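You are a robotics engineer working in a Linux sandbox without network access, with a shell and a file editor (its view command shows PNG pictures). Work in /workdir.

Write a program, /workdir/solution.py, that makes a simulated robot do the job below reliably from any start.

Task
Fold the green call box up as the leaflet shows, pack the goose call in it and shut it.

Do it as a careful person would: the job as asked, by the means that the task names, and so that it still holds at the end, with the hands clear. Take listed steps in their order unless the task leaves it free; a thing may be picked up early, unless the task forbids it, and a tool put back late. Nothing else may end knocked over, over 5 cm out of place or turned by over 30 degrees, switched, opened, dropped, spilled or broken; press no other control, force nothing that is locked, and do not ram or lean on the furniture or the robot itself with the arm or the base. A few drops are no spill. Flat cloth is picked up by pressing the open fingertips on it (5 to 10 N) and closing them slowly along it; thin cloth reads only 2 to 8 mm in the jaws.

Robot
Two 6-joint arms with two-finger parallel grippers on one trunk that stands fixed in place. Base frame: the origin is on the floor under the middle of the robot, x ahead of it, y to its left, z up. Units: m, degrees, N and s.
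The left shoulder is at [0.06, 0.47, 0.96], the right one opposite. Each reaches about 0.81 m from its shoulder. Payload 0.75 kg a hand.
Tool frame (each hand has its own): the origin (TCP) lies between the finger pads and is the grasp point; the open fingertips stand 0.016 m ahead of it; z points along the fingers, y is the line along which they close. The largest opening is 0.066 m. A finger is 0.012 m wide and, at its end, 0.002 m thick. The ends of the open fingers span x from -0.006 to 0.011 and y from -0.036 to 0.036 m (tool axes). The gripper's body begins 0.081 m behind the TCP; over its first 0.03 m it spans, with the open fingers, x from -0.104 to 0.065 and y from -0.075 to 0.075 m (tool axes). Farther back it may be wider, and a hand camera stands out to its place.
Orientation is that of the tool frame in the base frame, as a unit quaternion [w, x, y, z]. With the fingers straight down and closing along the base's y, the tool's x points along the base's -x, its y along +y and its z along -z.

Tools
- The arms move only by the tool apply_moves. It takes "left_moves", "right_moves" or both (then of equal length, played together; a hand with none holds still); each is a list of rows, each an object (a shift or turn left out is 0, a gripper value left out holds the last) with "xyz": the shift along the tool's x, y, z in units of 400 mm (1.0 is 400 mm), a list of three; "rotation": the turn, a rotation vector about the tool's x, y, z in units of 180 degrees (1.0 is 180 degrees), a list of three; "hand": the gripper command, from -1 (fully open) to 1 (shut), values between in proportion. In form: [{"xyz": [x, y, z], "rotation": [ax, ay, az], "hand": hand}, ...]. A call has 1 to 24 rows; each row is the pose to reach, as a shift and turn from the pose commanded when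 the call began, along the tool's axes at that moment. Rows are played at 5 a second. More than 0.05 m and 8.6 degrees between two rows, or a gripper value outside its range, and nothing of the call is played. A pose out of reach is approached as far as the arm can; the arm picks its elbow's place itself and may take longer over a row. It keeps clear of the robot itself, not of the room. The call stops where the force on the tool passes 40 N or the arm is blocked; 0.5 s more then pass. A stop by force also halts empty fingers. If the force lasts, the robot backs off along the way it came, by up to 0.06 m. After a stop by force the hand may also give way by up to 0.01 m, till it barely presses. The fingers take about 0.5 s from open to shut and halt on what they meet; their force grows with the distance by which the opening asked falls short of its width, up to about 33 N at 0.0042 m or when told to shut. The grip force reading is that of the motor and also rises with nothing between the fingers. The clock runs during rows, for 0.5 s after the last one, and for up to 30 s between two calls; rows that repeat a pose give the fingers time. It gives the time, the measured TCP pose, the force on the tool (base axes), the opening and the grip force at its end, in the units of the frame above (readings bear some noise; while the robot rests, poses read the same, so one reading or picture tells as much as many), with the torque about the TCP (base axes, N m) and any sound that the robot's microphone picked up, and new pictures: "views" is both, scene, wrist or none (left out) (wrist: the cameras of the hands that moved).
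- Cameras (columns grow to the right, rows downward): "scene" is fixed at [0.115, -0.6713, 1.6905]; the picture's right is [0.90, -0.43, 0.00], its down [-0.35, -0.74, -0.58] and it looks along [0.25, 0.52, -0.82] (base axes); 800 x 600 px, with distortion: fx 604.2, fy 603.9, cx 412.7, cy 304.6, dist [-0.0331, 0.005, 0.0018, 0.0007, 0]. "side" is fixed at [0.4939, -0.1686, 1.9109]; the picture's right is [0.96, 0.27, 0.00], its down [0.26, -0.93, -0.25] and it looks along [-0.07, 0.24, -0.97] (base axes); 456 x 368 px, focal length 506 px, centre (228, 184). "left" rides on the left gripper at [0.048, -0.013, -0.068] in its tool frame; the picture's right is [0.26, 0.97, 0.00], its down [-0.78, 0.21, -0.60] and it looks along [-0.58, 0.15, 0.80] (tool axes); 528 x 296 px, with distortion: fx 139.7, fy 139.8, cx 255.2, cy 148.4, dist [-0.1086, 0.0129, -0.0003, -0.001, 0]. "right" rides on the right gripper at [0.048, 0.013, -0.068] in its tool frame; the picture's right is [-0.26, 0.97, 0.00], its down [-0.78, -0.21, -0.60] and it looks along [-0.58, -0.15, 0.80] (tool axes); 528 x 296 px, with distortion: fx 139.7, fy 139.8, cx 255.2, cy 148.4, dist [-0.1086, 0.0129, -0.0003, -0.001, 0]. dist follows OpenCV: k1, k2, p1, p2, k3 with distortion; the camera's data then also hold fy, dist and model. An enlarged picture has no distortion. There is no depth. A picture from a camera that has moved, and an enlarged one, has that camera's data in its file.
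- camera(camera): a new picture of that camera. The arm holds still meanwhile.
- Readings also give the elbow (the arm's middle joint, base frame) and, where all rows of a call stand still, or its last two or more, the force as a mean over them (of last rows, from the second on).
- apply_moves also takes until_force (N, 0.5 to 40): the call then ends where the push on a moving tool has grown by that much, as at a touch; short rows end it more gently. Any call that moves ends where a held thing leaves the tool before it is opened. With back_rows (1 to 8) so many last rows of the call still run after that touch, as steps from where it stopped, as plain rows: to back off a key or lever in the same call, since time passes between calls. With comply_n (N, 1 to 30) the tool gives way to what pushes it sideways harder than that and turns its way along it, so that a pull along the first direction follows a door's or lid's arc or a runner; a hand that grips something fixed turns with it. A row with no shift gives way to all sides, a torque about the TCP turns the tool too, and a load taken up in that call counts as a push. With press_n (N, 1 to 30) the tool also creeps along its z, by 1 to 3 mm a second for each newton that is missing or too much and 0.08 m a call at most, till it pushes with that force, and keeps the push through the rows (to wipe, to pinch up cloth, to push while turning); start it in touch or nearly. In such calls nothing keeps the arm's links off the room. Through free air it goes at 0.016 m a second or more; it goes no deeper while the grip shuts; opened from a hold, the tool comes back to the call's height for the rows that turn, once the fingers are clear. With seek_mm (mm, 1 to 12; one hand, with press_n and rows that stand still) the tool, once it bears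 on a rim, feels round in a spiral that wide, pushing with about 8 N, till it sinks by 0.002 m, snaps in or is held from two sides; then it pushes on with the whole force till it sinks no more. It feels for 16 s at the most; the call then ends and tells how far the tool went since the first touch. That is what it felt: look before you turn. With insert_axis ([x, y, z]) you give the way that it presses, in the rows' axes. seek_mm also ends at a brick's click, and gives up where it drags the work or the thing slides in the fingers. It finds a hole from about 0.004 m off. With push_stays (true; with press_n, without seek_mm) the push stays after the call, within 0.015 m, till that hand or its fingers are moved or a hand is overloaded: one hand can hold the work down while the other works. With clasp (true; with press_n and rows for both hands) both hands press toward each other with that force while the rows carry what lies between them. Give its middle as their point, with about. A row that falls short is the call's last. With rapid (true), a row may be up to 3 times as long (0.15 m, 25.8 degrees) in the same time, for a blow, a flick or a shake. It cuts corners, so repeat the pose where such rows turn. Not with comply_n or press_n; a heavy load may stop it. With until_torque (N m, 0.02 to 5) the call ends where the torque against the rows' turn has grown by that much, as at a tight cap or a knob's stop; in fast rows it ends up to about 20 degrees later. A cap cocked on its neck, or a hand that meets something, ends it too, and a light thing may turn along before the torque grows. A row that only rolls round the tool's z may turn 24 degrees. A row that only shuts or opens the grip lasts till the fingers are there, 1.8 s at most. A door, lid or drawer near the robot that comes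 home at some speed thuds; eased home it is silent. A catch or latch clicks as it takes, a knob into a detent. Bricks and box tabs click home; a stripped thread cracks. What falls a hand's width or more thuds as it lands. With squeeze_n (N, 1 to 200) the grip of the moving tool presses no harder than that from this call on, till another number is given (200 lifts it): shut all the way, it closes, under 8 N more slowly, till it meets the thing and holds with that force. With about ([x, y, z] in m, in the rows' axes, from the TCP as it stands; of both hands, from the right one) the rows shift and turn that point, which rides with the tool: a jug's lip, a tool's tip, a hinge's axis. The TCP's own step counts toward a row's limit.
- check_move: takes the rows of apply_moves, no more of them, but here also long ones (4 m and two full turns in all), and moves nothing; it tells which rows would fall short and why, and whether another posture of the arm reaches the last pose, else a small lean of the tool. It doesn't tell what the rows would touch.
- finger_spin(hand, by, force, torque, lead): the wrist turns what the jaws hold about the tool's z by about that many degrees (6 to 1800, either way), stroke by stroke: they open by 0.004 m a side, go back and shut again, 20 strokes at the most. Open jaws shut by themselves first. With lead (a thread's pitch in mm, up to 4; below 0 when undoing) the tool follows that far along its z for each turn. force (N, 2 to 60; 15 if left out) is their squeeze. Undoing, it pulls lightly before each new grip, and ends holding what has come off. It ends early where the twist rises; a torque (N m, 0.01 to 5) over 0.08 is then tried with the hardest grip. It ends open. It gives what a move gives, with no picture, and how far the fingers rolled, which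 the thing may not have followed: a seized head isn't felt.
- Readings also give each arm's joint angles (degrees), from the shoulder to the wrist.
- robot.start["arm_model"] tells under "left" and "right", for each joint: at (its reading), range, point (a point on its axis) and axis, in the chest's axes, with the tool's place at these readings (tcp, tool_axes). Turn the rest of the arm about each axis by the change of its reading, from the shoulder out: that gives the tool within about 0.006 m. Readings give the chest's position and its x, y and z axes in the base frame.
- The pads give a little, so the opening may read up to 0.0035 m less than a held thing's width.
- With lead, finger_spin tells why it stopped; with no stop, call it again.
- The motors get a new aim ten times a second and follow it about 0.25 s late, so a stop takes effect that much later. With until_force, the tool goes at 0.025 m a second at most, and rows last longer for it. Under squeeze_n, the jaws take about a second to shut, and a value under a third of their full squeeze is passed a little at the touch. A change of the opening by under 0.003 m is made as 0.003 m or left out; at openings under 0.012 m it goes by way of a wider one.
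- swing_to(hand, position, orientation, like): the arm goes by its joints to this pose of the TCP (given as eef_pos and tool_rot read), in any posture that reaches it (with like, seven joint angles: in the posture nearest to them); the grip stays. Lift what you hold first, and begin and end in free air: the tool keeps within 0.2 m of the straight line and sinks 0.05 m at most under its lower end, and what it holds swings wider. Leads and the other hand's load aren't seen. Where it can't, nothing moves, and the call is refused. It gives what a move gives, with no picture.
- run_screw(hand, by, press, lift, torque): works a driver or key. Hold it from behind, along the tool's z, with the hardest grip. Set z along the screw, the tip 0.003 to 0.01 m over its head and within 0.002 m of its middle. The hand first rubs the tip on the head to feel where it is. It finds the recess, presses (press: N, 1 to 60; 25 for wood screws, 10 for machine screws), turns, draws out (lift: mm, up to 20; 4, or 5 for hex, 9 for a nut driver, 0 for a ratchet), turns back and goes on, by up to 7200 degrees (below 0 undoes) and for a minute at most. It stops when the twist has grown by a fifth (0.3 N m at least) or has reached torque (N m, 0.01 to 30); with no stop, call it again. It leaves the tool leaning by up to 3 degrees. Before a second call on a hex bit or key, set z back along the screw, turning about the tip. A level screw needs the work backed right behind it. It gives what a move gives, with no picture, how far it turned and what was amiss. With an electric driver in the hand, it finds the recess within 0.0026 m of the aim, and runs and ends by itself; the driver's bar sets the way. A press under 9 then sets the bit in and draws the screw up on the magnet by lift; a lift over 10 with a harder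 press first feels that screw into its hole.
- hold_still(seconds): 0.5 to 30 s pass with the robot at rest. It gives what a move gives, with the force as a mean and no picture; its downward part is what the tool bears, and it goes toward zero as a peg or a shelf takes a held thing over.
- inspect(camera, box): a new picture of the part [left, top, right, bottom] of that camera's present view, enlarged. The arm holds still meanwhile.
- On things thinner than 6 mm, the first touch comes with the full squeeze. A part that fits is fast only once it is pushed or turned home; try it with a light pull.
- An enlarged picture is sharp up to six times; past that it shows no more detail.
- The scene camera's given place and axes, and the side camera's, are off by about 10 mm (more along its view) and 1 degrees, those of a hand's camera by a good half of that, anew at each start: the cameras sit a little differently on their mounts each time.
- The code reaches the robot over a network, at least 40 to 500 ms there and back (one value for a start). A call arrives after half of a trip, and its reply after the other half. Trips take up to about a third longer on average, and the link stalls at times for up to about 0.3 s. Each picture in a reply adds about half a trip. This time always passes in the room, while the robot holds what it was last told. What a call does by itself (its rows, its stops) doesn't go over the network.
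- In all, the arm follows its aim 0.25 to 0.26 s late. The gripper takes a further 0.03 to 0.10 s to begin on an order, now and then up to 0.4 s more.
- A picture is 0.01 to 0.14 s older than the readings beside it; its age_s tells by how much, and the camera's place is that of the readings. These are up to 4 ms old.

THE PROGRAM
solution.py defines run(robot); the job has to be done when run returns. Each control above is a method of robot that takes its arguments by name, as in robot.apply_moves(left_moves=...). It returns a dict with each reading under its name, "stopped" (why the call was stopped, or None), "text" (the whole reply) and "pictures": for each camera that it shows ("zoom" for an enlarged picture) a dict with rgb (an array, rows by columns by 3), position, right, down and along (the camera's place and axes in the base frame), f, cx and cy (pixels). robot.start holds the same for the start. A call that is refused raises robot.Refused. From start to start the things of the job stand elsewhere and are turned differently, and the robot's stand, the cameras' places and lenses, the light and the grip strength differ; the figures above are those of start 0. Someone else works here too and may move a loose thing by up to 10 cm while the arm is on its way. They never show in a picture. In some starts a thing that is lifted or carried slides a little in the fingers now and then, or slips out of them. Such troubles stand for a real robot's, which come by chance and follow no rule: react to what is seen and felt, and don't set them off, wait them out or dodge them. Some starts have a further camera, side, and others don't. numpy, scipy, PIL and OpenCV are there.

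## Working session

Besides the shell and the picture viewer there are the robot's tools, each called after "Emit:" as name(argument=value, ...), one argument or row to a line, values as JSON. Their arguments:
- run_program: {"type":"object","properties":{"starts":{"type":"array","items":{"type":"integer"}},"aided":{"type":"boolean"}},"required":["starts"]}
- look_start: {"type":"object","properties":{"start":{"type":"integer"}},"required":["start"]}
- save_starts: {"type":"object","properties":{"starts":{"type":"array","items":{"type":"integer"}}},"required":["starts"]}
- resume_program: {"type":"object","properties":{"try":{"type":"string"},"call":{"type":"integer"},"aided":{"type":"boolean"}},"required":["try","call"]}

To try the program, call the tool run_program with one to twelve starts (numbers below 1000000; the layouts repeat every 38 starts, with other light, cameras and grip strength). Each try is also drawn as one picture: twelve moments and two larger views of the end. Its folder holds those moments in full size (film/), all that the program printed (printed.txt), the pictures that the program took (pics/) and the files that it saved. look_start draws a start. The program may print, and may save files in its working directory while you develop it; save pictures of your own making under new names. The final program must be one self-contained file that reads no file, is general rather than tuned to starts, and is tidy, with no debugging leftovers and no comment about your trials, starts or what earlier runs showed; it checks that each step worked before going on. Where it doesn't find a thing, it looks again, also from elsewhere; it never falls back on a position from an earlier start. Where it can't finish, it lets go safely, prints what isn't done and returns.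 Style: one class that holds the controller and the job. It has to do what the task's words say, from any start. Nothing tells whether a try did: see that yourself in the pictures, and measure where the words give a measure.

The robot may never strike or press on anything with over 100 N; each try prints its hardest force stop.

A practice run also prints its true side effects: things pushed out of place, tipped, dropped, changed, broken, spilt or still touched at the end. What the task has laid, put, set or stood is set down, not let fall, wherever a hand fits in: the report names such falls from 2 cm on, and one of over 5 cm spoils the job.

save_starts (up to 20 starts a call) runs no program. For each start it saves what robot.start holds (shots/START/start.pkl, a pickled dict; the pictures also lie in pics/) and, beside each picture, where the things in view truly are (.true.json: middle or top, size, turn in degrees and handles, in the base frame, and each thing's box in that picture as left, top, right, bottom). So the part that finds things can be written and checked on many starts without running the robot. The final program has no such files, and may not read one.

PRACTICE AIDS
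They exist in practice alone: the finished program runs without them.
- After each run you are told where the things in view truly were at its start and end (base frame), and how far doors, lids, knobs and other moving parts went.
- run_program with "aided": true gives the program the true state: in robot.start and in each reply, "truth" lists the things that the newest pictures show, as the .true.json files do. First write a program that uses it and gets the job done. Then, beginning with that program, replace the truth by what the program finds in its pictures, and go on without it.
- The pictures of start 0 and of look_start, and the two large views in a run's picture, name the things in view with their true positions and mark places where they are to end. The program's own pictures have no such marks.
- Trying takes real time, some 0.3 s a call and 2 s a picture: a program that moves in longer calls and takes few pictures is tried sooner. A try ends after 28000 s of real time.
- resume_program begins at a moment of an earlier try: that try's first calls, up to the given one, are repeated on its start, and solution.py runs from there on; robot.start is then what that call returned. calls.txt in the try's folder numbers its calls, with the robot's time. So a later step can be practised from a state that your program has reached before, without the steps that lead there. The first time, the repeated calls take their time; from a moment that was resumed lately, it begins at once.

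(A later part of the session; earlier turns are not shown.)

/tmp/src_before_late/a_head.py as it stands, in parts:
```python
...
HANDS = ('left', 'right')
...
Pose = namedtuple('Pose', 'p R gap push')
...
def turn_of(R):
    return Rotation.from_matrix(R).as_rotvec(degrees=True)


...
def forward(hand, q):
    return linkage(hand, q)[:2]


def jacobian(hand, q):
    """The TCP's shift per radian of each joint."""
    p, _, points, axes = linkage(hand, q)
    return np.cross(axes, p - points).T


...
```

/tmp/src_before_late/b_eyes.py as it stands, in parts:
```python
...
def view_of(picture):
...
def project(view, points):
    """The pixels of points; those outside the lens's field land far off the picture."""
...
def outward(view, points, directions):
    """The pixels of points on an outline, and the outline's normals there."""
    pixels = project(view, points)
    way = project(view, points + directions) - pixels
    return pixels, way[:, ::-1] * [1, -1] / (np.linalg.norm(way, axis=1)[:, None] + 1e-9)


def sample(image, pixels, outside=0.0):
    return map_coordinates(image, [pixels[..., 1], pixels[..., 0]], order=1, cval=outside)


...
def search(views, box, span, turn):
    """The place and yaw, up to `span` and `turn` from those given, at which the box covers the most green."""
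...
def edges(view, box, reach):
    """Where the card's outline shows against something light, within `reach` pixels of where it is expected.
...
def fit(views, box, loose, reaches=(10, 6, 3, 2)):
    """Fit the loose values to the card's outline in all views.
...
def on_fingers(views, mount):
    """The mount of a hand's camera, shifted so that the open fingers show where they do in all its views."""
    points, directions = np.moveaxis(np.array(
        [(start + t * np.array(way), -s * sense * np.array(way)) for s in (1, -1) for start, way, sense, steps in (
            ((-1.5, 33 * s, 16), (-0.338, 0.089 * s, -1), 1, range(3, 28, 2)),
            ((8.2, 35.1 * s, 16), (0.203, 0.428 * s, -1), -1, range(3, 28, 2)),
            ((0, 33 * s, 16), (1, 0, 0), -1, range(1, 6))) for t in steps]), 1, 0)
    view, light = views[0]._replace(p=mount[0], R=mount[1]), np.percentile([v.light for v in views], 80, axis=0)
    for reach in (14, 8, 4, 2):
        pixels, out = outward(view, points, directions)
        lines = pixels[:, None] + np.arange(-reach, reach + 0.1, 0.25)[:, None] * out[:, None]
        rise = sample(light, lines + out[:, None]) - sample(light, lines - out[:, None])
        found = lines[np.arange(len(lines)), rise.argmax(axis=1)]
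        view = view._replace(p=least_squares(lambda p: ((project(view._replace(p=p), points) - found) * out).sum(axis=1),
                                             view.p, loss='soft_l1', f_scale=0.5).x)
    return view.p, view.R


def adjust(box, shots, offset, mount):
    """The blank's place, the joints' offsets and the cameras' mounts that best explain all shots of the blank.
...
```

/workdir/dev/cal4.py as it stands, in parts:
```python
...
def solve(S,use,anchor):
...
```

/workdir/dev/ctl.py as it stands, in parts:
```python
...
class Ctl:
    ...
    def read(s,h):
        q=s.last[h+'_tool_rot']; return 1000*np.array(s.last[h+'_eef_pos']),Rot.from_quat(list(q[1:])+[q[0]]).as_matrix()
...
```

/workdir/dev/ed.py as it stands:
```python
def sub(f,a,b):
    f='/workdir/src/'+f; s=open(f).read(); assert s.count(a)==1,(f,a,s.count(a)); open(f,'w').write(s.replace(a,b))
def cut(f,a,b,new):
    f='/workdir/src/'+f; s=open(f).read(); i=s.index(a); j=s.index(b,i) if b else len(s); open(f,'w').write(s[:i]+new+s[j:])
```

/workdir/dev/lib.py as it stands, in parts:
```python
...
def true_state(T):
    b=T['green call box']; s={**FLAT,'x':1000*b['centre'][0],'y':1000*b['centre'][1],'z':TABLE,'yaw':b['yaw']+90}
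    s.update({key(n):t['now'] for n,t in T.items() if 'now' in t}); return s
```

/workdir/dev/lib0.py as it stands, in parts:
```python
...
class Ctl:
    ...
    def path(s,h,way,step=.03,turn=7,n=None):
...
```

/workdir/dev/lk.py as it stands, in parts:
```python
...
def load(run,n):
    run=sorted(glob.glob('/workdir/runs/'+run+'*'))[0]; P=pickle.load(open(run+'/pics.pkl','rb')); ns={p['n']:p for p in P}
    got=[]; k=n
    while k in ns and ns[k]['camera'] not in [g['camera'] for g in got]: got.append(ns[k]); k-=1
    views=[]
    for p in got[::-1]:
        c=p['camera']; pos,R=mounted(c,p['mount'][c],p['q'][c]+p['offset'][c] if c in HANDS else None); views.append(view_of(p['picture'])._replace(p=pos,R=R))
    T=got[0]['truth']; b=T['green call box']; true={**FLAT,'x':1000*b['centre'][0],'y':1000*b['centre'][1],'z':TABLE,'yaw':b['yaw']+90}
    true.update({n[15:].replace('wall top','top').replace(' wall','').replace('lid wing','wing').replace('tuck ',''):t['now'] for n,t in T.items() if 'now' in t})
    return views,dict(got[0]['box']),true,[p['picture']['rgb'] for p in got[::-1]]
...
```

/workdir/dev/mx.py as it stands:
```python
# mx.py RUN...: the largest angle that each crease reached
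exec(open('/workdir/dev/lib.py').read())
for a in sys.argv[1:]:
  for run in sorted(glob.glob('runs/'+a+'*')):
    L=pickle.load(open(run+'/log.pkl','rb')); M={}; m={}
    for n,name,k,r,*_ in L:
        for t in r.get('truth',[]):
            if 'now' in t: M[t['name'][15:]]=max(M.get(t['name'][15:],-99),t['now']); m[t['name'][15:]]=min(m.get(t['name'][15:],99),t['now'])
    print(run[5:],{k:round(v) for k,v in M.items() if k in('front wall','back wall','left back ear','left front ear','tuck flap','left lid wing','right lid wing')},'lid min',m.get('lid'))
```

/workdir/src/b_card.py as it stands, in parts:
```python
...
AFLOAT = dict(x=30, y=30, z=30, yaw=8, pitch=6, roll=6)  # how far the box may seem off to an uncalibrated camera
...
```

Emit:
run_program(
  starts=[42,48,51,49],
  aided=true,
)

```text
start 42: the program ran to its end; ended at 581 s after 302 calls; force stops 0; side effects: none; picture: runs/073_start42/film.png
truly, at the start (base frame, m): green call box middle [0.356, 0.152, 0.741], turned -92.0 degrees; goose call middle [0.413, -0.194, 0.756], turned 89.0 degrees; green call box inside top [0.36, 0.152, 0.743], turned -92.0 degrees; green call box right inner wall middle [0.348, -0.044, 0.741], turned to -0.0 degrees (shut 90.0, open 0.0); green call box right wall top middle [0.349, -0.011, 0.741], turned to -0.0 degrees (shut 90.0, open 0.0); green call box right outer wall middle [0.351, 0.023, 0.741], turned to -0.0 degrees (shut 90.0, open 0.0); green call box right back ear middle [0.432, 0.031, 0.741], turned to 0.0 degrees (shut 90.0, open 0.0); green call box right lid wing middle [0.514, 0.036, 0.741], turned to 0.0 degrees (shut 90.0, open 0.0); green call box right front ear middle [0.271, 0.038, 0.741], turned to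 -0.0 degrees (shut 90.0, open 0.0); green call box left wall top middle [0.363, 0.315, 0.741], turned to -0.0 degrees (shut 90.0, open 0.0); green call box left outer wall middle [0.362, 0.281, 0.741], turned to -0.0 degrees (shut 90.0, open 0.0); green call box left inner wall middle [0.365, 0.348, 0.741], turned to -0.0 degrees (shut 90.0, open 0.0); green call box left back ear middle [0.442, 0.266, 0.741], turned to 0.0 degrees (shut 90.0, open 0.0); green call box left front ear middle [0.281, 0.273, 0.741], turned to -0.0 degrees (shut 90.0, open 0.0); green call box left lid wing middle [0.523, 0.254, 0.741], turned to 0.0 degrees (shut 90.0, open 0.0); green call box back wall middle [0.438, 0.148, 0.741], turned to -0.0 degrees (shut 90.0, open 0.0)
truly, at the end (base frame, m): green call box middle [0.403, -0.004, 0.741], turned -101.0 degrees; goose call middle [0.578, -0.287, 0.756], turned 90.0 degrees; green call box inside top [0.407, -0.005, 0.743], turned -101.0 degrees; green call box left inner wall middle [0.424, 0.101, 0.805], turned to 71.0 degrees (shut 90.0, open 0.0); green call box left wall top middle [0.43, 0.129, 0.793], turned to 39.5 degrees (shut 90.0, open 0.0); green call box left lid wing middle [0.495, 0.089, 0.851], turned to 0.0 degrees (shut 90.0, open 0.0); green call box left front ear middle [0.393, 0.094, 0.771], turned to 89.7 degrees (shut 90.0, open 0.0); green call box left outer wall middle [0.426, 0.111, 0.766], turned to 51.7 degrees (shut 90.0, open 0.0); green call box right lid wing middle [0.453, -0.126, 0.851], turned to 0.2 degrees (shut 90.0, open 0.0); green call box left back ear middle [0.456, 0.084, 0.774], turned to 84.7 degrees (shut 90.0, open 0.0); green call box right inner wall middle [0.366, -0.197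, 0.743], turned to 0.3 degrees (shut 90.0, open 0.0); green call box tuck flap middle [0.485, -0.02, 0.926], turned to 8.9 degrees (shut 90.0, open 0.0); green call box lid middle [0.474, -0.018, 0.851], turned to -1.4 degrees (shut 90.0, open 0.0); green call box right wall top middle [0.372, -0.164, 0.742], turned to 0.6 degrees (shut 90.0, open 0.0); green call box front wall middle [0.352, 0.006, 0.772], turned to 89.0 degrees (shut 90.0, open 0.0); green call box right back ear middle [0.419, -0.102, 0.774], turned to 96.1 degrees (shut 90.0, open 0.0)
truly, parts that move: green call box right inner wall turns from 90 (shut) to 0 (open) degrees: -0 at the start, -0 to 0.3 on the way, 0.3 at the end; green call box right wall top turns from 90 (shut) to 0 (open) degrees: -0 at the start, -0.1 to 0.7 on the way, 0.6 at the end; green call box right outer wall turns from 90 (shut) to 0 (open) degrees: -0 at the start, -0 to 6.7 on the way, 0.7 at the end; green call box right back ear turns from 90 (shut) to 0 (open) degrees: 0 at the start, -11.8 to 161.3 on the way, 96.1 at the end; green call box right lid wing turns from 90 (shut) to 0 (open) degrees: 0 at the start, 0 to 0.2 on the way, 0.2 at the end; green call box right front ear turns from 90 (shut) to 0 (open) degrees: -0 at the start, -27.8 to 172 on the way, 102.8 at the end; green call box left wall top turns from 90 (shut) to 0 (open) degrees: -0 at the start, -0 to 76.4 on the way, 39.5 at the end; green call box left outer wall turns from 90 (shut) to 0 (open) degrees: -0 at the start, -0.9 to 90.8 on the way, 51.7 at the end

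start 48: the program ran to its end; ended at 639 s after 332 calls; force stops 0; side effects: none; picture: runs/073_start48/film.png
truly, at the start (base frame, m): green call box middle [0.337, 0.062, 0.741], turned -69.0 degrees; goose call middle [0.384, -0.362, 0.756], turned 85.0 degrees; green call box inside top [0.341, 0.063, 0.743], turned -69.0 degrees; green call box left outer wall middle [0.291, 0.182, 0.741], turned to -0.0 degrees (shut 90.0, open 0.0); green call box left back ear middle [0.371, 0.2, 0.741], turned to 0.0 degrees (shut 90.0, open 0.0); green call box back wall middle [0.414, 0.09, 0.741], turned to -0.0 degrees (shut 90.0, open 0.0); green call box left wall top middle [0.279, 0.214, 0.741], turned to -0.0 degrees (shut 90.0, open 0.0); green call box left front ear middle [0.22, 0.143, 0.741], turned to -0.0 degrees (shut 90.0, open 0.0); green call box front wall middle [0.26, 0.033, 0.741], turned to 0.0 degrees (shut 90.0, open 0.0); green call box left inner wall middle [0.268, 0.245, 0.741], turned to -0.0 degrees (shut 90.0, open 0.0); green call box left lid wing middle [0.45, 0.221, 0.741], turned to 0.0 degrees (shut 90.0, open 0.0); green call box lid middle [0.489, 0.119, 0.741], turned to -0.0 degrees (shut 90.0, open 0.0); green call box right inner wall middle [0.406, -0.122, 0.741], turned to -0.0 degrees (shut 90.0, open 0.0); green call box right back ear middle [0.454, -0.02, 0.741], turned to 0.0 degrees (shut 90.0, open 0.0); green call box right outer wall middle [0.382, -0.059, 0.741], turned to -0.0 degrees (shut 90.0, open 0.0); green call box right wall top middle [0.394, -0.091, 0.741], turned to -0.0 degrees (shut 90.0, open 0.0)
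truly, at the end (base frame, m): green call box middle [0.357, 0.034, 0.753], turned 5.0 degrees; goose call middle [0.583, -0.276, 0.756], turned 90.0 degrees; green call box inside top [0.357, 0.039, 0.753], turned 5.0 degrees; green call box tuck flap middle [0.336, 0.271, 0.742], turned to 1.3 degrees (shut 90.0, open 0.0); green call box lid middle [0.343, 0.195, 0.742], turned to 0.3 degrees (shut 90.0, open 0.0); green call box right lid wing middle [0.452, 0.205, 0.742], turned to 0.2 degrees (shut 90.0, open 0.0); green call box left lid wing middle [0.234, 0.185, 0.742], turned to 0.1 degrees (shut 90.0, open 0.0); green call box back wall middle [0.35, 0.115, 0.742], turned to 11.9 degrees (shut 90.0, open 0.0); green call box right back ear middle [0.467, 0.124, 0.742], turned to 0.2 degrees (shut 90.0, open 0.0); green call box left back ear middle [0.233, 0.103, 0.742], turned to 0.0 degrees (shut 90.0, open 0.0); green call box front wall middle [0.364, -0.044, 0.774], turned to 8.7 degrees (shut 90.0, open 0.0); green call box left front ear middle [0.247, -0.053, 0.774], turned to 0.9 degrees (shut 90.0, open 0.0); green call box right front ear middle [0.481, -0.033, 0.774], turned to 0.3 degrees (shut 90.0, open 0.0); green call box right outer wall middle [0.486, 0.046, 0.753], turned to 0.0 degrees (shut 90.0, open 0.0); green call box right wall top middle [0.519, 0.049, 0.753], turned to 0.0 degrees (shut 90.0, open 0.0); green call box left outer wall middle [0.229, 0.023, 0.753], turned to 0.0 degrees (shut 90.0, open 0.0)
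truly, parts that move: green call box left outer wall turns from 90 (shut) to 0 (open) degrees: -0 at the start, -0 to 0.8 on the way, 0 at the end; green call box left back ear turns from 90 (shut) to 0 (open) degrees: 0 at the start, 0 to 0 on the way, 0 at the end; green call box back wall turns from 90 (shut) to 0 (open) degrees: -0 at the start, -0.5 to 18.8 on the way, 11.9 at the end; green call box left wall top turns from 90 (shut) to 0 (open) degrees: -0 at the start, -0.1 to -0 on the way, -0.1 at the end; green call box left front ear turns from 90 (shut) to 0 (open) degrees: -0 at the start, -0 to 1.2 on the way, 0.9 at the end; green call box front wall turns from 90 (shut) to 0 (open) degrees: 0 at the start, 0 to 52.5 on the way, 8.7 at the end; green call box left inner wall turns from 90 (shut) to 0 (open) degrees: -0 at the start, -0 to -0 on the way, -0 at the end; green call box left lid wing turns from 90 (shut) to 0 (open) degrees: 0 at the start, 0 to 0.2 on the way, 0.1 at the end
Not done: fold the front and back walls, turn the box, fold the left ears, fold the right ears, lock the left side, lock the right side, fold the wings and the flap, pack the call, shut the lid (no fingertip gets under the blank).

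start 51: the program ran to its end; ended at 748 s after 382 calls; force stops 0; side effects: none; picture: runs/073_start51/film.png
truly, at the start (base frame, m): green call box middle [0.351, 0.12, 0.741], turned -97.0 degrees; goose call middle [0.479, -0.119, 0.756], turned -165.0 degrees; green call box inside top [0.355, 0.119, 0.743], turned -97.0 degrees; green call box right inner wall middle [0.326, -0.074, 0.741], turned to -0.0 degrees (shut 90.0, open 0.0); green call box right wall top middle [0.33, -0.042, 0.741], turned to -0.0 degrees (shut 90.0, open 0.0); green call box right outer wall middle [0.335, -0.008, 0.741], turned to -0.0 degrees (shut 90.0, open 0.0); green call box right back ear middle [0.416, -0.007, 0.741], turned to 0.0 degrees (shut 90.0, open 0.0); green call box right front ear middle [0.256, 0.013, 0.741], turned to -0.0 degrees (shut 90.0, open 0.0); green call box right lid wing middle [0.498, -0.009, 0.741], turned to 0.0 degrees (shut 90.0, open 0.0); green call box left outer wall middle [0.367, 0.248, 0.741], turned to -0.0 degrees (shut 90.0, open 0.0); green call box left wall top middle [0.371, 0.281, 0.741], turned to -0.0 degrees (shut 90.0, open 0.0); green call box left front ear middle [0.286, 0.247, 0.741], turned to -0.0 degrees (shut 90.0, open 0.0); green call box left inner wall middle [0.375, 0.314, 0.741], turned to -0.0 degrees (shut 90.0, open 0.0); green call box left back ear middle [0.445, 0.226, 0.741], turned to 0.0 degrees (shut 90.0, open 0.0); green call box back wall middle [0.432, 0.11, 0.741], turned to -0.0 degrees (shut 90.0, open 0.0); green call box front wall middle [0.27, 0.13, 0.741], turned to -0.0 degrees (shut 90.0, open 0.0)
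truly, at the end (base frame, m): green call box right wall top middle [0.361, -0.073, 0.802], turned to 94.2 degrees (shut 90.0, open 0.0); green call box left wall top middle [0.366, 0.117, 0.803], turned to 84.9 degrees (shut 90.0, open 0.0); green call box right outer wall middle [0.36, -0.076, 0.772], turned to 89.6 degrees (shut 90.0, open 0.0); green call box right inner wall middle [0.361, -0.069, 0.772], turned to 85.1 degrees (shut 90.0, open 0.0); green call box left outer wall middle [0.367, 0.12, 0.772], turned to 89.6 degrees (shut 90.0, open 0.0); green call box left inner wall middle [0.366, 0.113, 0.773], turned to 94.4 degrees (shut 90.0, open 0.0); green call box lid middle [0.364, 0.022, 0.8], turned to 91.5 degrees (shut 90.0, open 0.0); green call box front wall middle [0.312, 0.024, 0.772], turned to 89.2 degrees (shut 90.0, open 0.0); green call box back wall middle [0.414, 0.02, 0.772], turned to 91.2 degrees (shut 90.0, open 0.0)
truly, parts that move: green call box right inner wall turns from 90 (shut) to 0 (open) degrees: -0 at the start, -0.1 to 107.4 on the way, 85.1 at the end; green call box right wall top turns from 90 (shut) to 0 (open) degrees: -0 at the start, -0 to 98.6 on the way, 94.2 at the end; green call box right outer wall turns from 90 (shut) to 0 (open) degrees: -0 at the start, -0 to 90.6 on the way, 89.6 at the end; green call box right back ear turns from 90 (shut) to 0 (open) degrees: 0 at the start, -14.8 to 159.7 on the way, 89.5 at the end; green call box right front ear turns from 90 (shut) to 0 (open) degrees: -0 at the start, -22.7 to 172 on the way, 89.5 at the end; green call box right lid wing turns from 90 (shut) to 0 (open) degrees: 0 at the start, -0.1 to 157.1 on the way, 92.2 at the end; green call box left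 outer wall turns from 90 (shut) to 0 (open) degrees: -0 at the start, -0.7 to 90.8 on the way, 89.6 at the end; green call box left wall top turns from 90 (shut) to 0 (open) degrees: -0 at the start, -0 to 86.5 on the way, 84.9 at the end
The box is folded, packed and shut.

start 49: the program ran to its end; ended at 477 s after 292 calls; force stops 1, the hardest at 40 N; side effects: none; picture: runs/073_start49/film.png
truly, at the start (base frame, m): green call box middle [0.317, 0.086, 0.741], turned -76.0 degrees; goose call middle [0.582, -0.177, 0.756], turned -105.0 degrees; green call box inside top [0.32, 0.087, 0.743], turned -76.0 degrees; green call box left back ear middle [0.367, 0.219, 0.741], turned to 0.0 degrees (shut 90.0, open 0.0); green call box left outer wall middle [0.286, 0.211, 0.741], turned to -0.0 degrees (shut 90.0, open 0.0); green call box left lid wing middle [0.449, 0.23, 0.741], turned to 0.0 degrees (shut 90.0, open 0.0); green call box left wall top middle [0.278, 0.244, 0.741], turned to -0.0 degrees (shut 90.0, open 0.0); green call box back wall middle [0.396, 0.105, 0.741], turned to -0.0 degrees (shut 90.0, open 0.0); green call box left inner wall middle [0.27, 0.276, 0.741], turned to -0.0 degrees (shut 90.0, open 0.0); green call box lid middle [0.474, 0.124, 0.741], turned to -0.0 degrees (shut 90.0, open 0.0); green call box left front ear middle [0.211, 0.181, 0.741], turned to -0.0 degrees (shut 90.0, open 0.0); green call box front wall middle [0.237, 0.067, 0.741], turned to 0.0 degrees (shut 90.0, open 0.0); green call box tuck flap middle [0.549, 0.142, 0.741], turned to -0.0 degrees (shut 90.0, open 0.0); green call box right back ear middle [0.423, -0.009, 0.741], turned to 0.0 degrees (shut 90.0,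 open 0.0); green call box right lid wing middle [0.5, 0.018, 0.741], turned to 0.0 degrees (shut 90.0, open 0.0); green call box right outer wall middle [0.347, -0.04, 0.741], turned to -0.0 degrees (shut 90.0, open 0.0)
truly, at the end (base frame, m): green call box middle [0.358, 0.043, 0.755], turned 1.0 degrees; goose call middle [0.582, -0.177, 0.756], turned -105.0 degrees; green call box inside top [0.357, 0.048, 0.755], turned 1.0 degrees; green call box tuck flap middle [0.352, 0.281, 0.742], turned to 1.3 degrees (shut 90.0, open 0.0); green call box lid middle [0.354, 0.204, 0.742], turned to 0.3 degrees (shut 90.0, open 0.0); green call box left lid wing middle [0.245, 0.202, 0.742], turned to 0.2 degrees (shut 90.0, open 0.0); green call box right lid wing middle [0.463, 0.207, 0.742], turned to 0.2 degrees (shut 90.0, open 0.0); green call box back wall middle [0.356, 0.124, 0.742], turned to 14.3 degrees (shut 90.0, open 0.0); green call box left back ear middle [0.238, 0.119, 0.742], turned to 0.1 degrees (shut 90.0, open 0.0); green call box right back ear middle [0.473, 0.125, 0.742], turned to 0.2 degrees (shut 90.0, open 0.0); green call box front wall middle [0.359, -0.034, 0.78], turned to 9.9 degrees (shut 90.0, open 0.0); green call box left front ear middle [0.242, -0.036, 0.78], turned to 1.2 degrees (shut 90.0, open 0.0); green call box left outer wall middle [0.229, 0.04, 0.755], turned to 0.6 degrees (shut 90.0, open 0.0); green call box right outer wall middle [0.487, 0.046, 0.755], turned to 0.6 degrees (shut 90.0, open 0.0); green call box right front ear middle [0.477, -0.03, 0.78], turned to 0.5 degrees (shut 90.0, open 0.0); green call box left wall top middle [0.195, 0.04, 0.755], turned to -0.1 degrees (shut 90.0, open 0.0)
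truly, parts that move: green call box left back ear turns from 90 (shut) to 0 (open) degrees: 0 at the start, 0 to 0.1 on the way, 0.1 at the end; green call box left outer wall turns from 90 (shut) to 0 (open) degrees: -0 at the start, -0 to 1.6 on the way, 0.6 at the end; green call box left lid wing turns from 90 (shut) to 0 (open) degrees: 0 at the start, 0 to 0.2 on the way, 0.2 at the end; green call box left wall top turns from 90 (shut) to 0 (open) degrees: -0 at the start, -0.1 to -0 on the way, -0.1 at the end; green call box back wall turns from 90 (shut) to 0 (open) degrees: -0 at the start, -0.7 to 21.4 on the way, 14.3 at the end; green call box left inner wall turns from 90 (shut) to 0 (open) degrees: -0 at the start, -0 to -0 on the way, -0 at the end; green call box lid turns from 90 (shut) to 0 (open) degrees: -0 at the start, -3.6 to 10 on the way, 0.3 at the end; green call box left front ear turns from 90 (shut) to 0 (open) degrees: -0 at the start, -0 to 1.4 on the way, 1.2 at the end
Not done: fold the front and back walls, turn the box, fold the left ears, fold the right ears, lock the left side, lock the right side, fold the wings and the flap, pack the call, shut the lid (no fingertip gets under the blank).
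```

```bash
cd /workdir && bash dev/sum.sh 073 | cut -c1-300 | grep -v "^  cal\|^  parked\|^  faced"; python3 dev/mx.py 073_start42 073_start51; cat > dev/w.py <<'E'
# w.py RUN function [count]: the log lines of the calls made inside a function
exec(open('/workdir/dev/lib.py').read())
run=sorted(glob.glob('runs/'+sys.argv[1]+'*'))[0]; L=pickle.load(open(run+'/log.pkl','rb')); lines={int(l.split()[0][1:]):l.strip() for l in open(run+'/out.txt') if l[0]=='#'}
out=[lines[l[0]][:200] for l in L if set(sys.argv[2].split(','))&set(l[6]['where']) and l[0] in lines]
print('\n'.join(out[:int(sys.argv[3])] if len(sys.argv)>3 else out))
E
python3 dev/w.py 073_start48 lift_lid 8; python3 dev/w.py 073_start42 set_walls;  python3 dev/w.py 073_start42 lock_side 24
```

```text
runs/073_start42
  loose 122 box=(347,59,747,89,6) F=18 B=6 Lid=8 look0.86{'front':(33,18,0)}
  walls 149 box=(352,53,741,90) F=89 B=83 Lid=-2 T=9 Lfe=-13 Rfe=-13 bears 3.4 look0.85
  earsL 182 box=(388,-3,741,0) F=72 B=68 Lfe=103 Lbe=90
  earsR 206 Rfe=103 Rbe=96
  failedsideL 240 box=(403,-9,741,-11) Lo=52 F=89 B=81 Lfe=90 Lbe=86 Li=70 Lt=40 FAILED-sideL
  failedsideL 271 box=(403,-6,741,-11) look0.87 FAILED-sideL
  failedsideL 302 box=(403,-4,741,-11) FAILED-sideL
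  END 
runs/073_start48
  END box=(357,34,753,95,12) F=9 B=12 look0.73{'front':(42,18,0),'back':(0,12,1)} look0.91{'front':(21,9,0)} look0.72{'front':(32,9,0),'back':(0,11,1)} look0.71{'front':(35,9,0),'back':(0,13,1)} look0.71{'front':(37,9,0),'back':(0,14,1)} look0.75{'front':(52,9,1),'back':(1,14,1)} look0.73{'front':(6
Not done: fold the front and back walls, turn the box, fold the left ears, fold the right ears, lock the left side, lock the right side, fold the wings and the flap, pack the call, shut the lid (no fingertip gets under the blank).
runs/073_start49
  END box=(358,43,755,91,14) F=10 B=14 #56stop look0.78{'front':(44,21,0),'back':(1,12,1)} look0.78{'front':(46,20,0),'back':(1,13,1)} look0.76{'front':(48,20,0),'back':(1,14,1)} look0.93{'front':(25,10,1)} look0.79{'front':(32,10,1),'back':(1,12,1)} look0.77{'front':(36,10,0),'back':(0,13,1)} look0
Not done: fold the front and back walls, turn the box, fold the left ears, fold the right ears, lock the left side, lock the right side, fold the wings and the flap, pack the call, shut the lid (no fingertip gets under the blank).
runs/073_start51
  loose 122 box=(348,65,746,90,5) F=19 B=5 Lid=10 look0.89{'front':(31,19,1)}
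  walls 149 box=(352,59,741,91) F=87 B=84 Lid=-2 Lfe=-10 Rfe=-10 bears 4.2 look0.79{'lid':(-13,-2,5)}
  earsL 182 F=73 B=68 Lfe=103 Lbe=88
  earsR 206 Rfe=103 Rbe=95
  failedsideL 240 box=(405,-3,741,-10) F=88 B=82 Lo=51 Lfe=89 Li=66 Lt=42 FAILED-sideL
  failedsideL 271 box=(404,1,741,-9) Lo=90 Li=106 Lt=73 look0.93{'lefttop':(85,73,7),'leftinner':(84,106,20)} FAILED-sideL
  sideL 279 B=88 Li=93 Lt=86 tab t73 i106 #273click look0.92{'leftinner':(83,93,4)}
  sideR 303 box=(406,6,741,13) Rt=94 Ro=90 Rfe=90 Rbe=89 Ri=85 #293click tab t83 i96 look0.97{'leftinner':(83,93,4)}
  wings 340 box=(364,23,741,0) T=57 Lw=89 Rw=92 look0.76{'leftinner':(83,94,4)}
  packed 358 box=(359,23,741,0) call=(375,19,759,-90) T=48
  shut 382 box=(364,22,741,-2) call=(380,18,759,-91) Lid=92 T=88 look0.98{'leftinner':(83,94,4)}
  END 
073_start42 {'right lid wing': 0, 'left back ear': 152, 'left front ear': 172, 'left lid wing': 0, 'back wall': 142, 'front wall': 148, 'tuck flap': 13} lid min -19.3
073_start51 {'right lid wing': 157, 'left front ear': 172, 'left back ear': 148, 'back wall': 143, 'front wall': 146, 'left lid wing': 152, 'tuck flap': 114} lid min -17.9
#95 L[300 -0 60] e[0 -0 0] g0.0 R[-92 22 60] e[-0 0 -0] |
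#96 L[295 1 11] e[-0 1 -1] g0.0 R[-92 23 8] e[0 1 2] F[-13 -9 19] | F=13 Lo=1 Ro=1 box=(346,66,754,88,14)
#97 L[235 -0 11] e[0 -0 -1] g0.0 | F=14 box=(347,66,755,88,15)
#98 R[-12 25 17] e[3 3 2] | B=1 F=18 Lid=1 box=(345,65,753,88,13)
#99 R[-15 23 8] e[0 1 2] F[1 2 23] | B=11 Lo=0 Lid=9 T=3 box=(343,61,741,88)
#100 L[299 2 25] e[-1 2 0] g0.0 | B=12 Lid=1 T=1
#101 L[302 1 89] e[2 1 -1] g0.0 R[-15 21 93] e[0 -1 3] | Lid=0 box=(343,63,753,88,12)
#116 L[301 -2 61] e[1 -2 1] g0.0 R[-92 22 59] e[0 0 -1] |
#139 | B=135 Lbe=-1 Lfe=-28 Lid=-19 Rbe=-1 Rfe=-28
#140 L[16 -17 30] e[2 5 -9] g0.0 R[-54 23 34] e[1 2 2] g0.0 | B=136 F=89 Lbe=-2 Lfe=-13 Lo=-1 Lid=-8 Rbe=-2 Rfe=-13 T=10
#141 L[9 -20 27] e[1 2 -4] g0.0 F[12 7 16] | B=140 F=94 Lbe=-6 Lid=-15 Rbe=-6 T=9 box=(351,53,741,90)
#142 | B=142 Lbe=-12 Lid=-19 Rbe=-12 box=(352,51,741,90)
#143 L[76 -22 48] e[0 -0 -0] g0.0 | B=83 F=93 Lbe=-1 Lid=-2 Rbe=-1 box=(352,53,741,90)
#144 L[135 -22 68] e[0 -0 -1] g0.0 R[-105 25 63] e[-0 2 2] g0.0 | F=89
#207 L[-39 379 202] e[-0 -0 -2] R[-8 126 108] e[3 1 -1] g0.0 |
#208 R[25 75 72] e[1 -1 0] g0.0 |
#209 R[11 76 48] e[4 0 0] g0.0 | B=93 Rbe=102 box=(393,-6,741,2)
#210 R[-10 125 110] e[0 -0 -0] g0.0 | B=84 Rbe=96
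#211 L[-40 380 202] e[-1 2 -2] R[-51 38 104] e[1 -2 4] |
#212 R[-51 39 32] e[1 -1 -1] g2.1 | B=81 F=90 box=(388,-6,742,1)
#213 R[-50 40 32] e[2 0 -1] g2.1 F[-0 2 23] | B=80 box=(403,-9,742,-11)
#214 L[4 265 70] e[1 -0 0] g0.0 |
#215 L[5 255 17] e[1 0 -1] g0.0 R[-52 49 41] e[-0 0 -4] g2.1 | F=89 Ro=7 Rt=1 box=(401,-14,756,-11,8)
#216 L[3 204 17] e[0 -1 -1] g0.0 | box=(401,-15,756,-11,8)
#217 R[-50 42 32] e[1 2 -1] g2.1 F[-3 8 20] | B=79 F=90 Li=6 Lo=10 Lt=7 Ro=1 box=(404,-12,742,-12)
#218 L[3 120 104] e[0 -2 2] | Li=7 Lo=69 Lt=8
#219 L[5 57 82] e[2 3 1] | Lbe=92 Li=14 Lo=91 Lt=44 box=(404,-12,741,-12)
#220 L[5 54 53] e[2 1 0] | Li=32 Lo=90 Lt=74
#221 L[5 71 28] e[2 -2 1] | B=80 Lbe=89 Lfe=92 Li=85 Lo=89 Lt=76
#222 L[1 87 29] e[-3 -5 -1] g8.7 | Lbe=90 Lfe=90 Li=111 Lo=90 Lt=69 box=(404,-11,742,-12)
#223 L[1 87 29] e[-3 -5 -0] g8.7 | B=81 Li=112 Lt=68
#224 L[-2 87 13] e[-6 -5 -3] g9.0 F[-5 4 16] | Li=111 Lt=69 box=(404,-11,741,-12)
#225 L[3 86 27] e[-1 -5 -0] | Lt=64 box=(403,-10,742,-12)
#226 L[1 88 28] e[-3 -4 -2] g8.4 | Li=116 box=(403,-10,742,-11,1)
#227 L[1 88 28] e[-3 -4 -1] g8.7 |
#228 L[-1 88 13] e[-5 -4 -3] g9.0 | Li=114 Lt=66 box=(403,-10,741,-11)
#229 L[4 88 27] e[0 -4 -0] | Lt=62 box=(403,-9,742,-11)
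#230 L[1 88 29] e[-3 -4 -1] g8.4 | Li=118 box=(403,-9,741,-11)
```

```bash
cd /workdir && cat > dev/ez.py <<'E'
# ez.py RUN...: height error of each hand where it presses on something flat
exec(open('/workdir/dev/lib.py').read())
import collections
for a in sys.argv[1:]:
  for run in sorted(glob.glob('runs/'+a+'*')):
    L=pickle.load(open(run+'/log.pkl','rb')); E=collections.defaultdict(list)
    for n,name,k,r,cmd,goal,x in L:
        if name!='apply_moves' or r['stopped']: continue
        for h in HANDS:
            if h+'_moves' not in x['moves']: continue
            g=Pose(*goal[h]); f=[w for w in x['where'] if w in('pry','pry_front','fold_front','press_base','press_side','lift_lid')]
            if f and g.push[2]<-2 and np.hypot(*g.push[:2])<.1:
                q=np.delete(np.array(r[h+'_joint angles'],float),2); J=np.radians(jacobian(h,q)); q=q+J.T@np.linalg.solve(J@J.T+2*np.eye(3),1000*np.array(r[h+'_eef_pos'])-forward(h,q)[0])
                p,R=forward(h,q+x['offset'][h]); E[h,f[0][:9],round(-g.push[2])].append(p[2]-g.p[2])
    print(run[5:],' | '.join(h[0].upper()+' '+' '.join('%s%d:%.1f'%(f[:3]+f[-1],F,np.median(v)) for (hh,f,F),v in sorted(E.items()) if hh==h) for h in HANDS))
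E
python3 dev/ez.py 059 061 072 073; grep -h offset runs/072*/out.txt
```

```text
059_start40 L foln10:0.5 pres12:1.0 pryy3:0.3 pryy14:0.3 | R pres12:0.6 pryy3:0.5 pryy12:0.9
059_start41 L foln10:0.3 pres12:0.9 pryy3:0.6 pryy14:0.3 | R pres12:-0.6 pryy3:-0.6 pryy12:0.1
059_start43 L foln10:-0.3 pres12:0.2 pryy3:0.7 pryy14:-0.3 | R pres12:1.2 pryy3:1.1 pryy12:1.6
059_start45 L foln10:-0.6 pres12:-0.4 pryy3:0.4 pryy14:-0.8 | R pres12:1.4 pryy3:1.1 pryy12:1.7
061_start42 L foln10:-5.9 pres12:-7.5 pred8:-5.1 pred14:-8.3 pryy3:-2.0 pryy14:-6.1 | R pres12:0.4 pryy3:0.6 pryy12:0.6
061_start44 L foln10:0.1 pres12:0.2 pred8:43.8 pred14:33.9 pryy3:1.5 pryy14:-0.3 | R pres12:0.9 pryy3:0.9 pryy12:1.3
061_start46 L foln10:0.3 pres12:1.0 pred8:0.8 pred14:0.6 pryy3:0.2 pryy14:0.1 | R pres12:1.6 pryy3:1.6 pryy12:2.0
061_start47 L foln10:0.1 pres12:0.1 pred8:0.6 pred14:0.5 pryy3:0.8 pryy14:-0.1 | R pres12:1.4 pryy3:0.8 pryy12:1.9
072_start42 L foln10:-6.2 pres12:-7.6 pred8:-14.1 pred14:-24.6 pryy3:-1.9 pryy14:-6.3 | R pres12:1.4 pryy3:1.6 pryy12:1.4
072_start48 L foln10:0.7 pres12:1.3 pred8:-15.8 pred14:-23.9 pryy3:0.7 pryy14:0.4 | R pres12:1.1 pryy3:1.4 pryy12:1.4
072_start49 L foln10:-0.9 pryy3:0.1 pryy14:-1.0 | R pryy3:6.6 pryy12:7.6
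072_start50 L foln10:0.8 pres12:1.4 pryy3:1.1 pryy14:0.7 | R pres12:1.3 pryy3:0.7 pryy12:1.9
072_start51 L pryy3:-1.9 pryy14:-5.8 | R pryy3:-0.4 pryy12:-0.3
072_start52 L foln10:-0.0 pres12:0.4 pred8:-16.2 pred14:-23.7 pryy3:0.2 pryy14:-0.2 | R pres12:1.6 pryy3:1.8 pryy12:2.0
072_start53 L foln10:-0.3 pres12:0.2 pred8:-14.7 pred14:-24.8 pryy3:0.1 pryy14:-0.5 | R pres12:1.0 pryy3:1.0 pryy12:1.2
072_start54 L foln10:-1.2 pres12:-1.1 pred8:-16.5 pred14:-22.5 pryy3:-0.0 pryy14:-1.4 | R pres12:4.5 pryy3:4.1 pryy12:4.9
073_start42 L foln10:-5.6 pres12:-6.7 pryt14:-5.8 | R lifd6:2.1 lifd12:1.7 pres12:1.8 pryt3:1.8
073_start48 L pryt14:-0.1 | R lifd6:1.9 lifd12:1.5 pryt3:1.4
073_start49 L pryt14:-1.0 | R lifd6:6.4 lifd12:7.4 pryt3:6.5
073_start51 L foln10:-4.1 pres12:-4.0 pred8:-3.9 pryt14:-4.0 | R lifd6:0.9 lifd12:0.2 pres12:0.4 pred8:-1.2 pryt3:0.3
offset [-0.52 1.41 -1.28 0.26 3.83 -2.39] [2.59 0.06 -0.42 -3.56 -1.25 7.36]
offset [-0.61 -0.26 0.15 1.34 2.52 0.65] [1.38 -0.21 0.13 -2.44 0.33 2.83]
offset [-0.41 0.38 -0.56 -1.10 1.85 -3.86] [-0.27 -1.31 1.12 1.76 -1.62 5.00]
offset [-0.80 -0.44 0.16 1.93 2.33 -1.21] [-1.86 -0.38 0.63 4.52 1.26 -0.83]
offset [-0.77 1.15 -1.08 3.53 1.43 -0.94] [0.50 0.24 -0.47 -0.71 1.81 2.37]
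offset [0.72 -0.12 0.22 -1.83 1.17 1.42] [-1.07 -0.57 0.32 3.39 1.31 -2.51]
offset [1.09 0.23 -0.36 -1.28 0.24 0.71] [-0.02 -0.22 0.16 0.05 1.02 2.82]
offset [-1.35 -0.09 0.00 1.27 1.43 0.36] [0.07 -0.60 0.39 1.07 -1.77 2.27]
```

```bash
cd /workdir && cat dev/lib.py | head -30; cat > dev/fg.py <<'E'
# fg.py: the finger fit of the hand cameras
exec(open('/workdir/dev/lib.py').read())
tiles=[]
for a,h in [x.split(':') for x in sys.argv[1:]]:
    run=sorted(glob.glob('runs/'+a+'*'))[0]; P=pickle.load(open(run+'/pics.pkl','rb'))
    S=[p for p in P if p['camera']==h and not p['after']]; m0=S[0]['mount'][h]; S=S[-8:]
    V=[view_of(p['picture']) for p in S]; m=on_fingers(V,m0); m1=[p for p in P if p['after']][0]['mount'][h]
    print(a,h,'shift',(m[0]-m0[0]).round(1),'final',(m1[0]-m0[0]).round(1),'turn',turn_of(m1[1]@m0[1].T).round(2),'lens',np.round(V[0].lens[:6],2))
    light=np.percentile([v.light for v in V],80,axis=0); im=cv2.cvtColor(np.uint8(np.clip(light,0,1)**.6*255),cv2.COLOR_GRAY2BGR)
    pts=np.array([start+t*np.array(way) for s in(1,-1) for start,way,steps in(((-1.5,33*s,16),(-0.338,0.089*s,-1),range(3,28,2)),((8.2,35.1*s,16),(0.203,0.428*s,-1),range(3,28,2)),((0,33*s,16),(1,0,0),range(1,6))) for t in steps])
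    px=project(V[0]._replace(p=m[0],R=m[1]),pts); k=4; x0,y0=int(px[:,0].mean())-90,int(px[:,1].mean())-40
    im=cv2.resize(im[y0:y0+80,x0:x0+180],None,fx=k,fy=k,interpolation=cv2.INTER_CUBIC)
    for u,v in px: cv2.circle(im,(int((u-x0+.5)*k),int((v-y0+.5)*k)),1,(0,0,255),-1)
    cv2.putText(im,a+h,(5,15),0,.5,(0,255,0)); tiles.append(im)
cv2.imwrite('out/fg.png',np.vstack([np.hstack(tiles[i:i+2]) for i in range(0,len(tiles),2)]))
E
python3 dev/fg.py 072_start42:left 072_start51:left 072_start49:right 072_start54:right 072_start48:left 072_start50:right
```

```text
import glob,pickle,json,time,sys,os
exec(''.join(open(f).read() for f in sorted(glob.glob('/workdir/src/*.py')) if 'z_' not in f))
np.set_printoptions(precision=1,suppress=True,linewidth=200)
def draw(view,rgb,box,k=2,crop=True):
    im=cv2.resize(np.asarray(rgb)[...,::-1].copy(),None,fx=k,fy=k,interpolation=cv2.INTER_CUBIC)
    P,_,N=folded(box); px=project(view,seen_side(view,P,N)); q=(px+.5)*k-.5
    for i in range(len(RIMS)): cv2.polylines(im,[np.round(16*q[OWNER==i]).astype(np.int32)],True,(255,0,255),1,cv2.LINE_AA,4)
    i,p,_,_=edges(view,box,2)
    for u in (p+.5)*k-.5: cv2.circle(im,tuple(np.round(u).astype(int)),1,(0,255,255),-1)
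    if crop:
        lo=np.clip(q.min(0)-25,0,None).astype(int); hi=np.clip(q.max(0)+25,lo+20,None).astype(int); im=im[lo[1]:hi[1],lo[0]:hi[0]]
    return im
def sheet(ims,cols,w=400,h=300,out='/tmp/t.png'):
    T=[]
    for im in ims:
        t=np.zeros((h,w,3),np.uint8)
        if im.size:
            k=min(w/im.shape[1],h/im.shape[0]); im=cv2.resize(im,(max(1,int(im.shape[1]*k)),max(1,int(im.shape[0]*k))),interpolation=cv2.INTER_AREA); t[:im.shape[0],:im.shape[1]]=im
        T.append(t)
    while len(T)%cols: T.append(0*T[0])
    cv2.imwrite(out,np.vstack([np.hstack(T[i:i+cols]) for i in range(0,len(T),cols)]))
def V(p):
    c=p['camera']; pp,R=mounted(c,p['mount'][c],p['q'][c]+p['offset'][c] if c in HANDS else None); return view_of(p['picture'])._replace(p=pp,R=R)
def key(n): return n[15:].replace('wall top','top').replace(' wall','').replace('lid wing','wing').replace('tuck ','')
def true_state(T):
    b=T['green call box']; s={**FLAT,'x':1000*b['centre'][0],'y':1000*b['centre'][1],'z':TABLE,'yaw':b['yaw']+90}
    s.update({key(n):t['now'] for n,t in T.items() if 'now' in t}); return s
072_start42 left shift [-4.4  0.6 -5.3] final [-8.5  5.2  6.3] turn [-0.6  0.5 -0.1] lens [139.7 139.8 254.7 147.9  -0.1   0. ]
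072_start51 left shift [  0.3  -3.1 -14.7] final [-3.3 -3.8  3. ] turn [ 0.7 -1.4 -0. ] lens [139.7 139.8 254.7 147.9  -0.1   0. ]
072_start49 right shift [ 6.9 -0.9  2.9] final [12.1  6.6 -8.3] turn [-0.   0.2  0. ] lens [139.7 139.8 254.7 147.9  -0.1   0. ]
072_start54 right shift [-6.3 -0.6 26.6] final [-9.5 -0.9 10.5] turn [-0.4 -0.4  0. ] lens [139.7 139.8 254.7 147.9  -0.1   0. ]
072_start48 left shift [12.7  6.1 -7.5] final [12.5  5.7 -7.6] turn [-0.3  0.1 -0. ] lens [139.7 139.8 254.7 147.9  -0.1   0. ]
072_start50 right shift [-5.2  1.2 15.2] final [-5.6  1.4 14.9] turn [0.2 0.4 0. ] lens [139.7 139.8 254.7 147.9  -0.1   0. ]
```

View /workdir/out/fg.png

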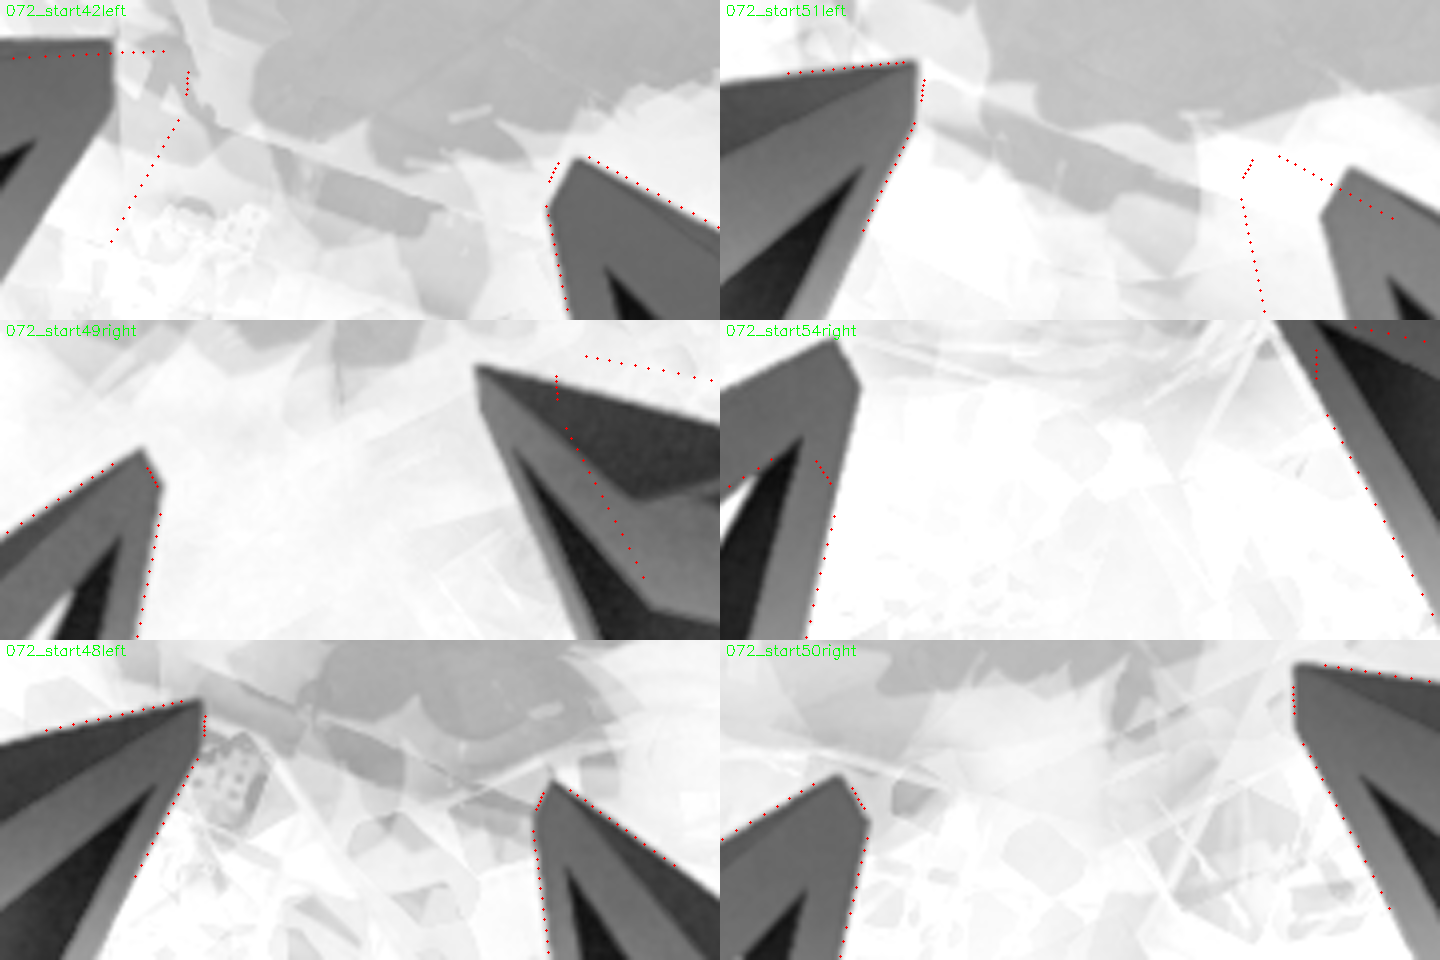

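```bash
cd /workdir && python3 - <<'E'
exec(open('dev/ed.py').read())
sub('b_eyes.py','''    for reach in (14, 8, 4, 2):
''','''    shifts = np.stack(np.meshgrid(*[np.arange(-30, 31, 2.0)] * 3), -1).reshape(-1, 3)
    pixels, out = project(view, points - shifts[:, None]), outward(view, points, directions)[1]
    contrast = sum(s * sample(np.clip(light, 0.3, 0.6), pixels + 3 * s * out, 0.45) for s in (1, -1))
    view = view._replace(p=view.p + shifts[contrast.sum(axis=1).argmax()])
    for reach in (5, 3, 2):
''')
E
cat > dev/fg2.py <<'E'
# fg2.py RUN...: redo the calibration of runs offline
exec(open('/workdir/dev/lib.py').read())
seen=set()
for a in sys.argv[1:]:
  for run in sorted(glob.glob('runs/'+a+'*')):
    if run[8:] in seen or not os.path.exists(run+'/pics.pkl'): continue
    seen.add(run[8:]); P=pickle.load(open(run+'/pics.pkl','rb')); S=[p for p in P if not p['after']]
    if len(S)<18: continue
    done=[p for p in P if p['after']][0]; box=done['box']; m0=S[0]['mount']; nfix=len(m0)-2; S=S[-16-nfix:]; shots=[]
    for p in S:
        view=V(p); s,agreed,_=fit([view],search([view],box,60,8),AFLOAT); c=p['camera']
        if agreed>.8: shots.append((c,p['q'][c] if c in HANDS else None,view,edges(view,s,2)))
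    t=time.time(); m={**m0,**{h:on_fingers([v for c,_,v,_ in shots if c==h],m0[h]) for h in HANDS}}; t=time.time()-t
    b,off,m1,spread=adjust(box,shots,S[0]['offset'],m); T=true_state(done['truth'])
    print(run[9:],len(shots),'t%.1f spread %.2f'%(t,spread),np.array([b['x']-T['x'],b['y']-T['y']]),*['%s %s d%.1f sh/el %s'%(h[0],(m[h][0]-m0[h][0]).round(0),np.linalg.norm(m1[h][0]-m[h][0]),off[h][1:3]) for h in HANDS])
E
python3 dev/fg2.py 072 061 059
```

```text
start42 18 t0.5 spread 0.78 [-4.6  3.1] l [-10.   7.  10.] d1.3 sh/el [ 0.8 -0.9] r [4. 1. 0.] d1.1 sh/el [ 0.  -0.4]
start48 18 t0.5 spread 1.00 [-7.   0.3] l [13.  6. -7.] d0.5 sh/el [-0.3  0.2] r [-1. -6. -2.] d1.4 sh/el [-0.2  0.1]
start49 17 t0.4 spread 0.50 [-2.7  1.9] l [ 3. -4. -6.] d1.1 sh/el [ 0.3 -0.5] r [ 16.   8. -16.] d0.8 sh/el [-0.5  0.6]
start50 18 t0.5 spread 0.53 [-5.  -0.3] l [ 0. -1. -8.] d0.7 sh/el [-0.4  0.2] r [-5.  1. 15.] d0.5 sh/el [-0.4  0.6]
start51 17 t0.5 spread 0.31 [-2.2 -2.9] l [-10.  -7.   9.] d0.9 sh/el [-0.1 -0.3] r [-4.  2. -4.] d1.6 sh/el [ 0.2 -0.4]
start52 18 t0.4 spread 1.05 [-6.   1.4] l [ 5.  4. -0.] d0.7 sh/el [-0.1  0.2] r [-3.  2. -2.] d1.1 sh/el [-0.6  0.3]
start53 18 t0.5 spread 0.78 [-4.  -0.8] l [-2.  5.  2.] d0.9 sh/el [ 0.2 -0.4] r [13.  1. -3.] d1.3 sh/el [-0.2  0.2]
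start54 18 t0.5 spread 0.26 [-1.4  1.8] l [-11.  -1.   4.] d0.2 sh/el [-0.2  0.1] r [-11.   0.   4.] d0.4 sh/el [ 0.1 -0.1]
start44 18 t0.5 spread 0.52 [-2.8 -0.8] l [3. 8. 0.] d0.9 sh/el [-0.1 -0.5] r [ 1. -5.  8.] d0.6 sh/el [-0.3  0.4]
start46 18 t0.5 spread 1.58 [-4.   0.6] l [-1.  5.  2.] d1.3 sh/el [ 0.3 -0.3] r [-4. -6. 14.] d0.1 sh/el [-0.3  0.2]
start47 18 t0.5 spread 0.56 [ 8.2 -2.4] l [ 1. -7. -4.] d0.4 sh/el [ 0.1 -0.3] r [-5.  8.  8.] d1.2 sh/el [-0.2  0.3]
start40 18 t0.4 spread 0.66 [-2.   1.1] l [-7.  5. -6.] d0.8 sh/el [-0.2  0.2] r [-4.  2.  6.] d0.9 sh/el [ 0.2 -0.3]
start41 18 t0.5 spread 0.33 [ 2.3 -1.9] l [-3. -1. -1.] d0.8 sh/el [-0.4  0.5] r [-1.  3.  3.] d0.1 sh/el [ 0.3 -0.1]
start43 18 t0.5 spread 0.41 [1.5 0.8] l [-3.  2.  1.] d0.2 sh/el [-0.4  0.3] r [-1.  2.  2.] d0.7 sh/el [-0.2  0.1]
start45 17 t0.5 spread 1.15 [ 0.  -1.2] l [-3.  1.  2.] d0.9 sh/el [ 0.5 -0.7] r [-2. -1.  1.] d0.9 sh/el [-0.3  0.6]
```

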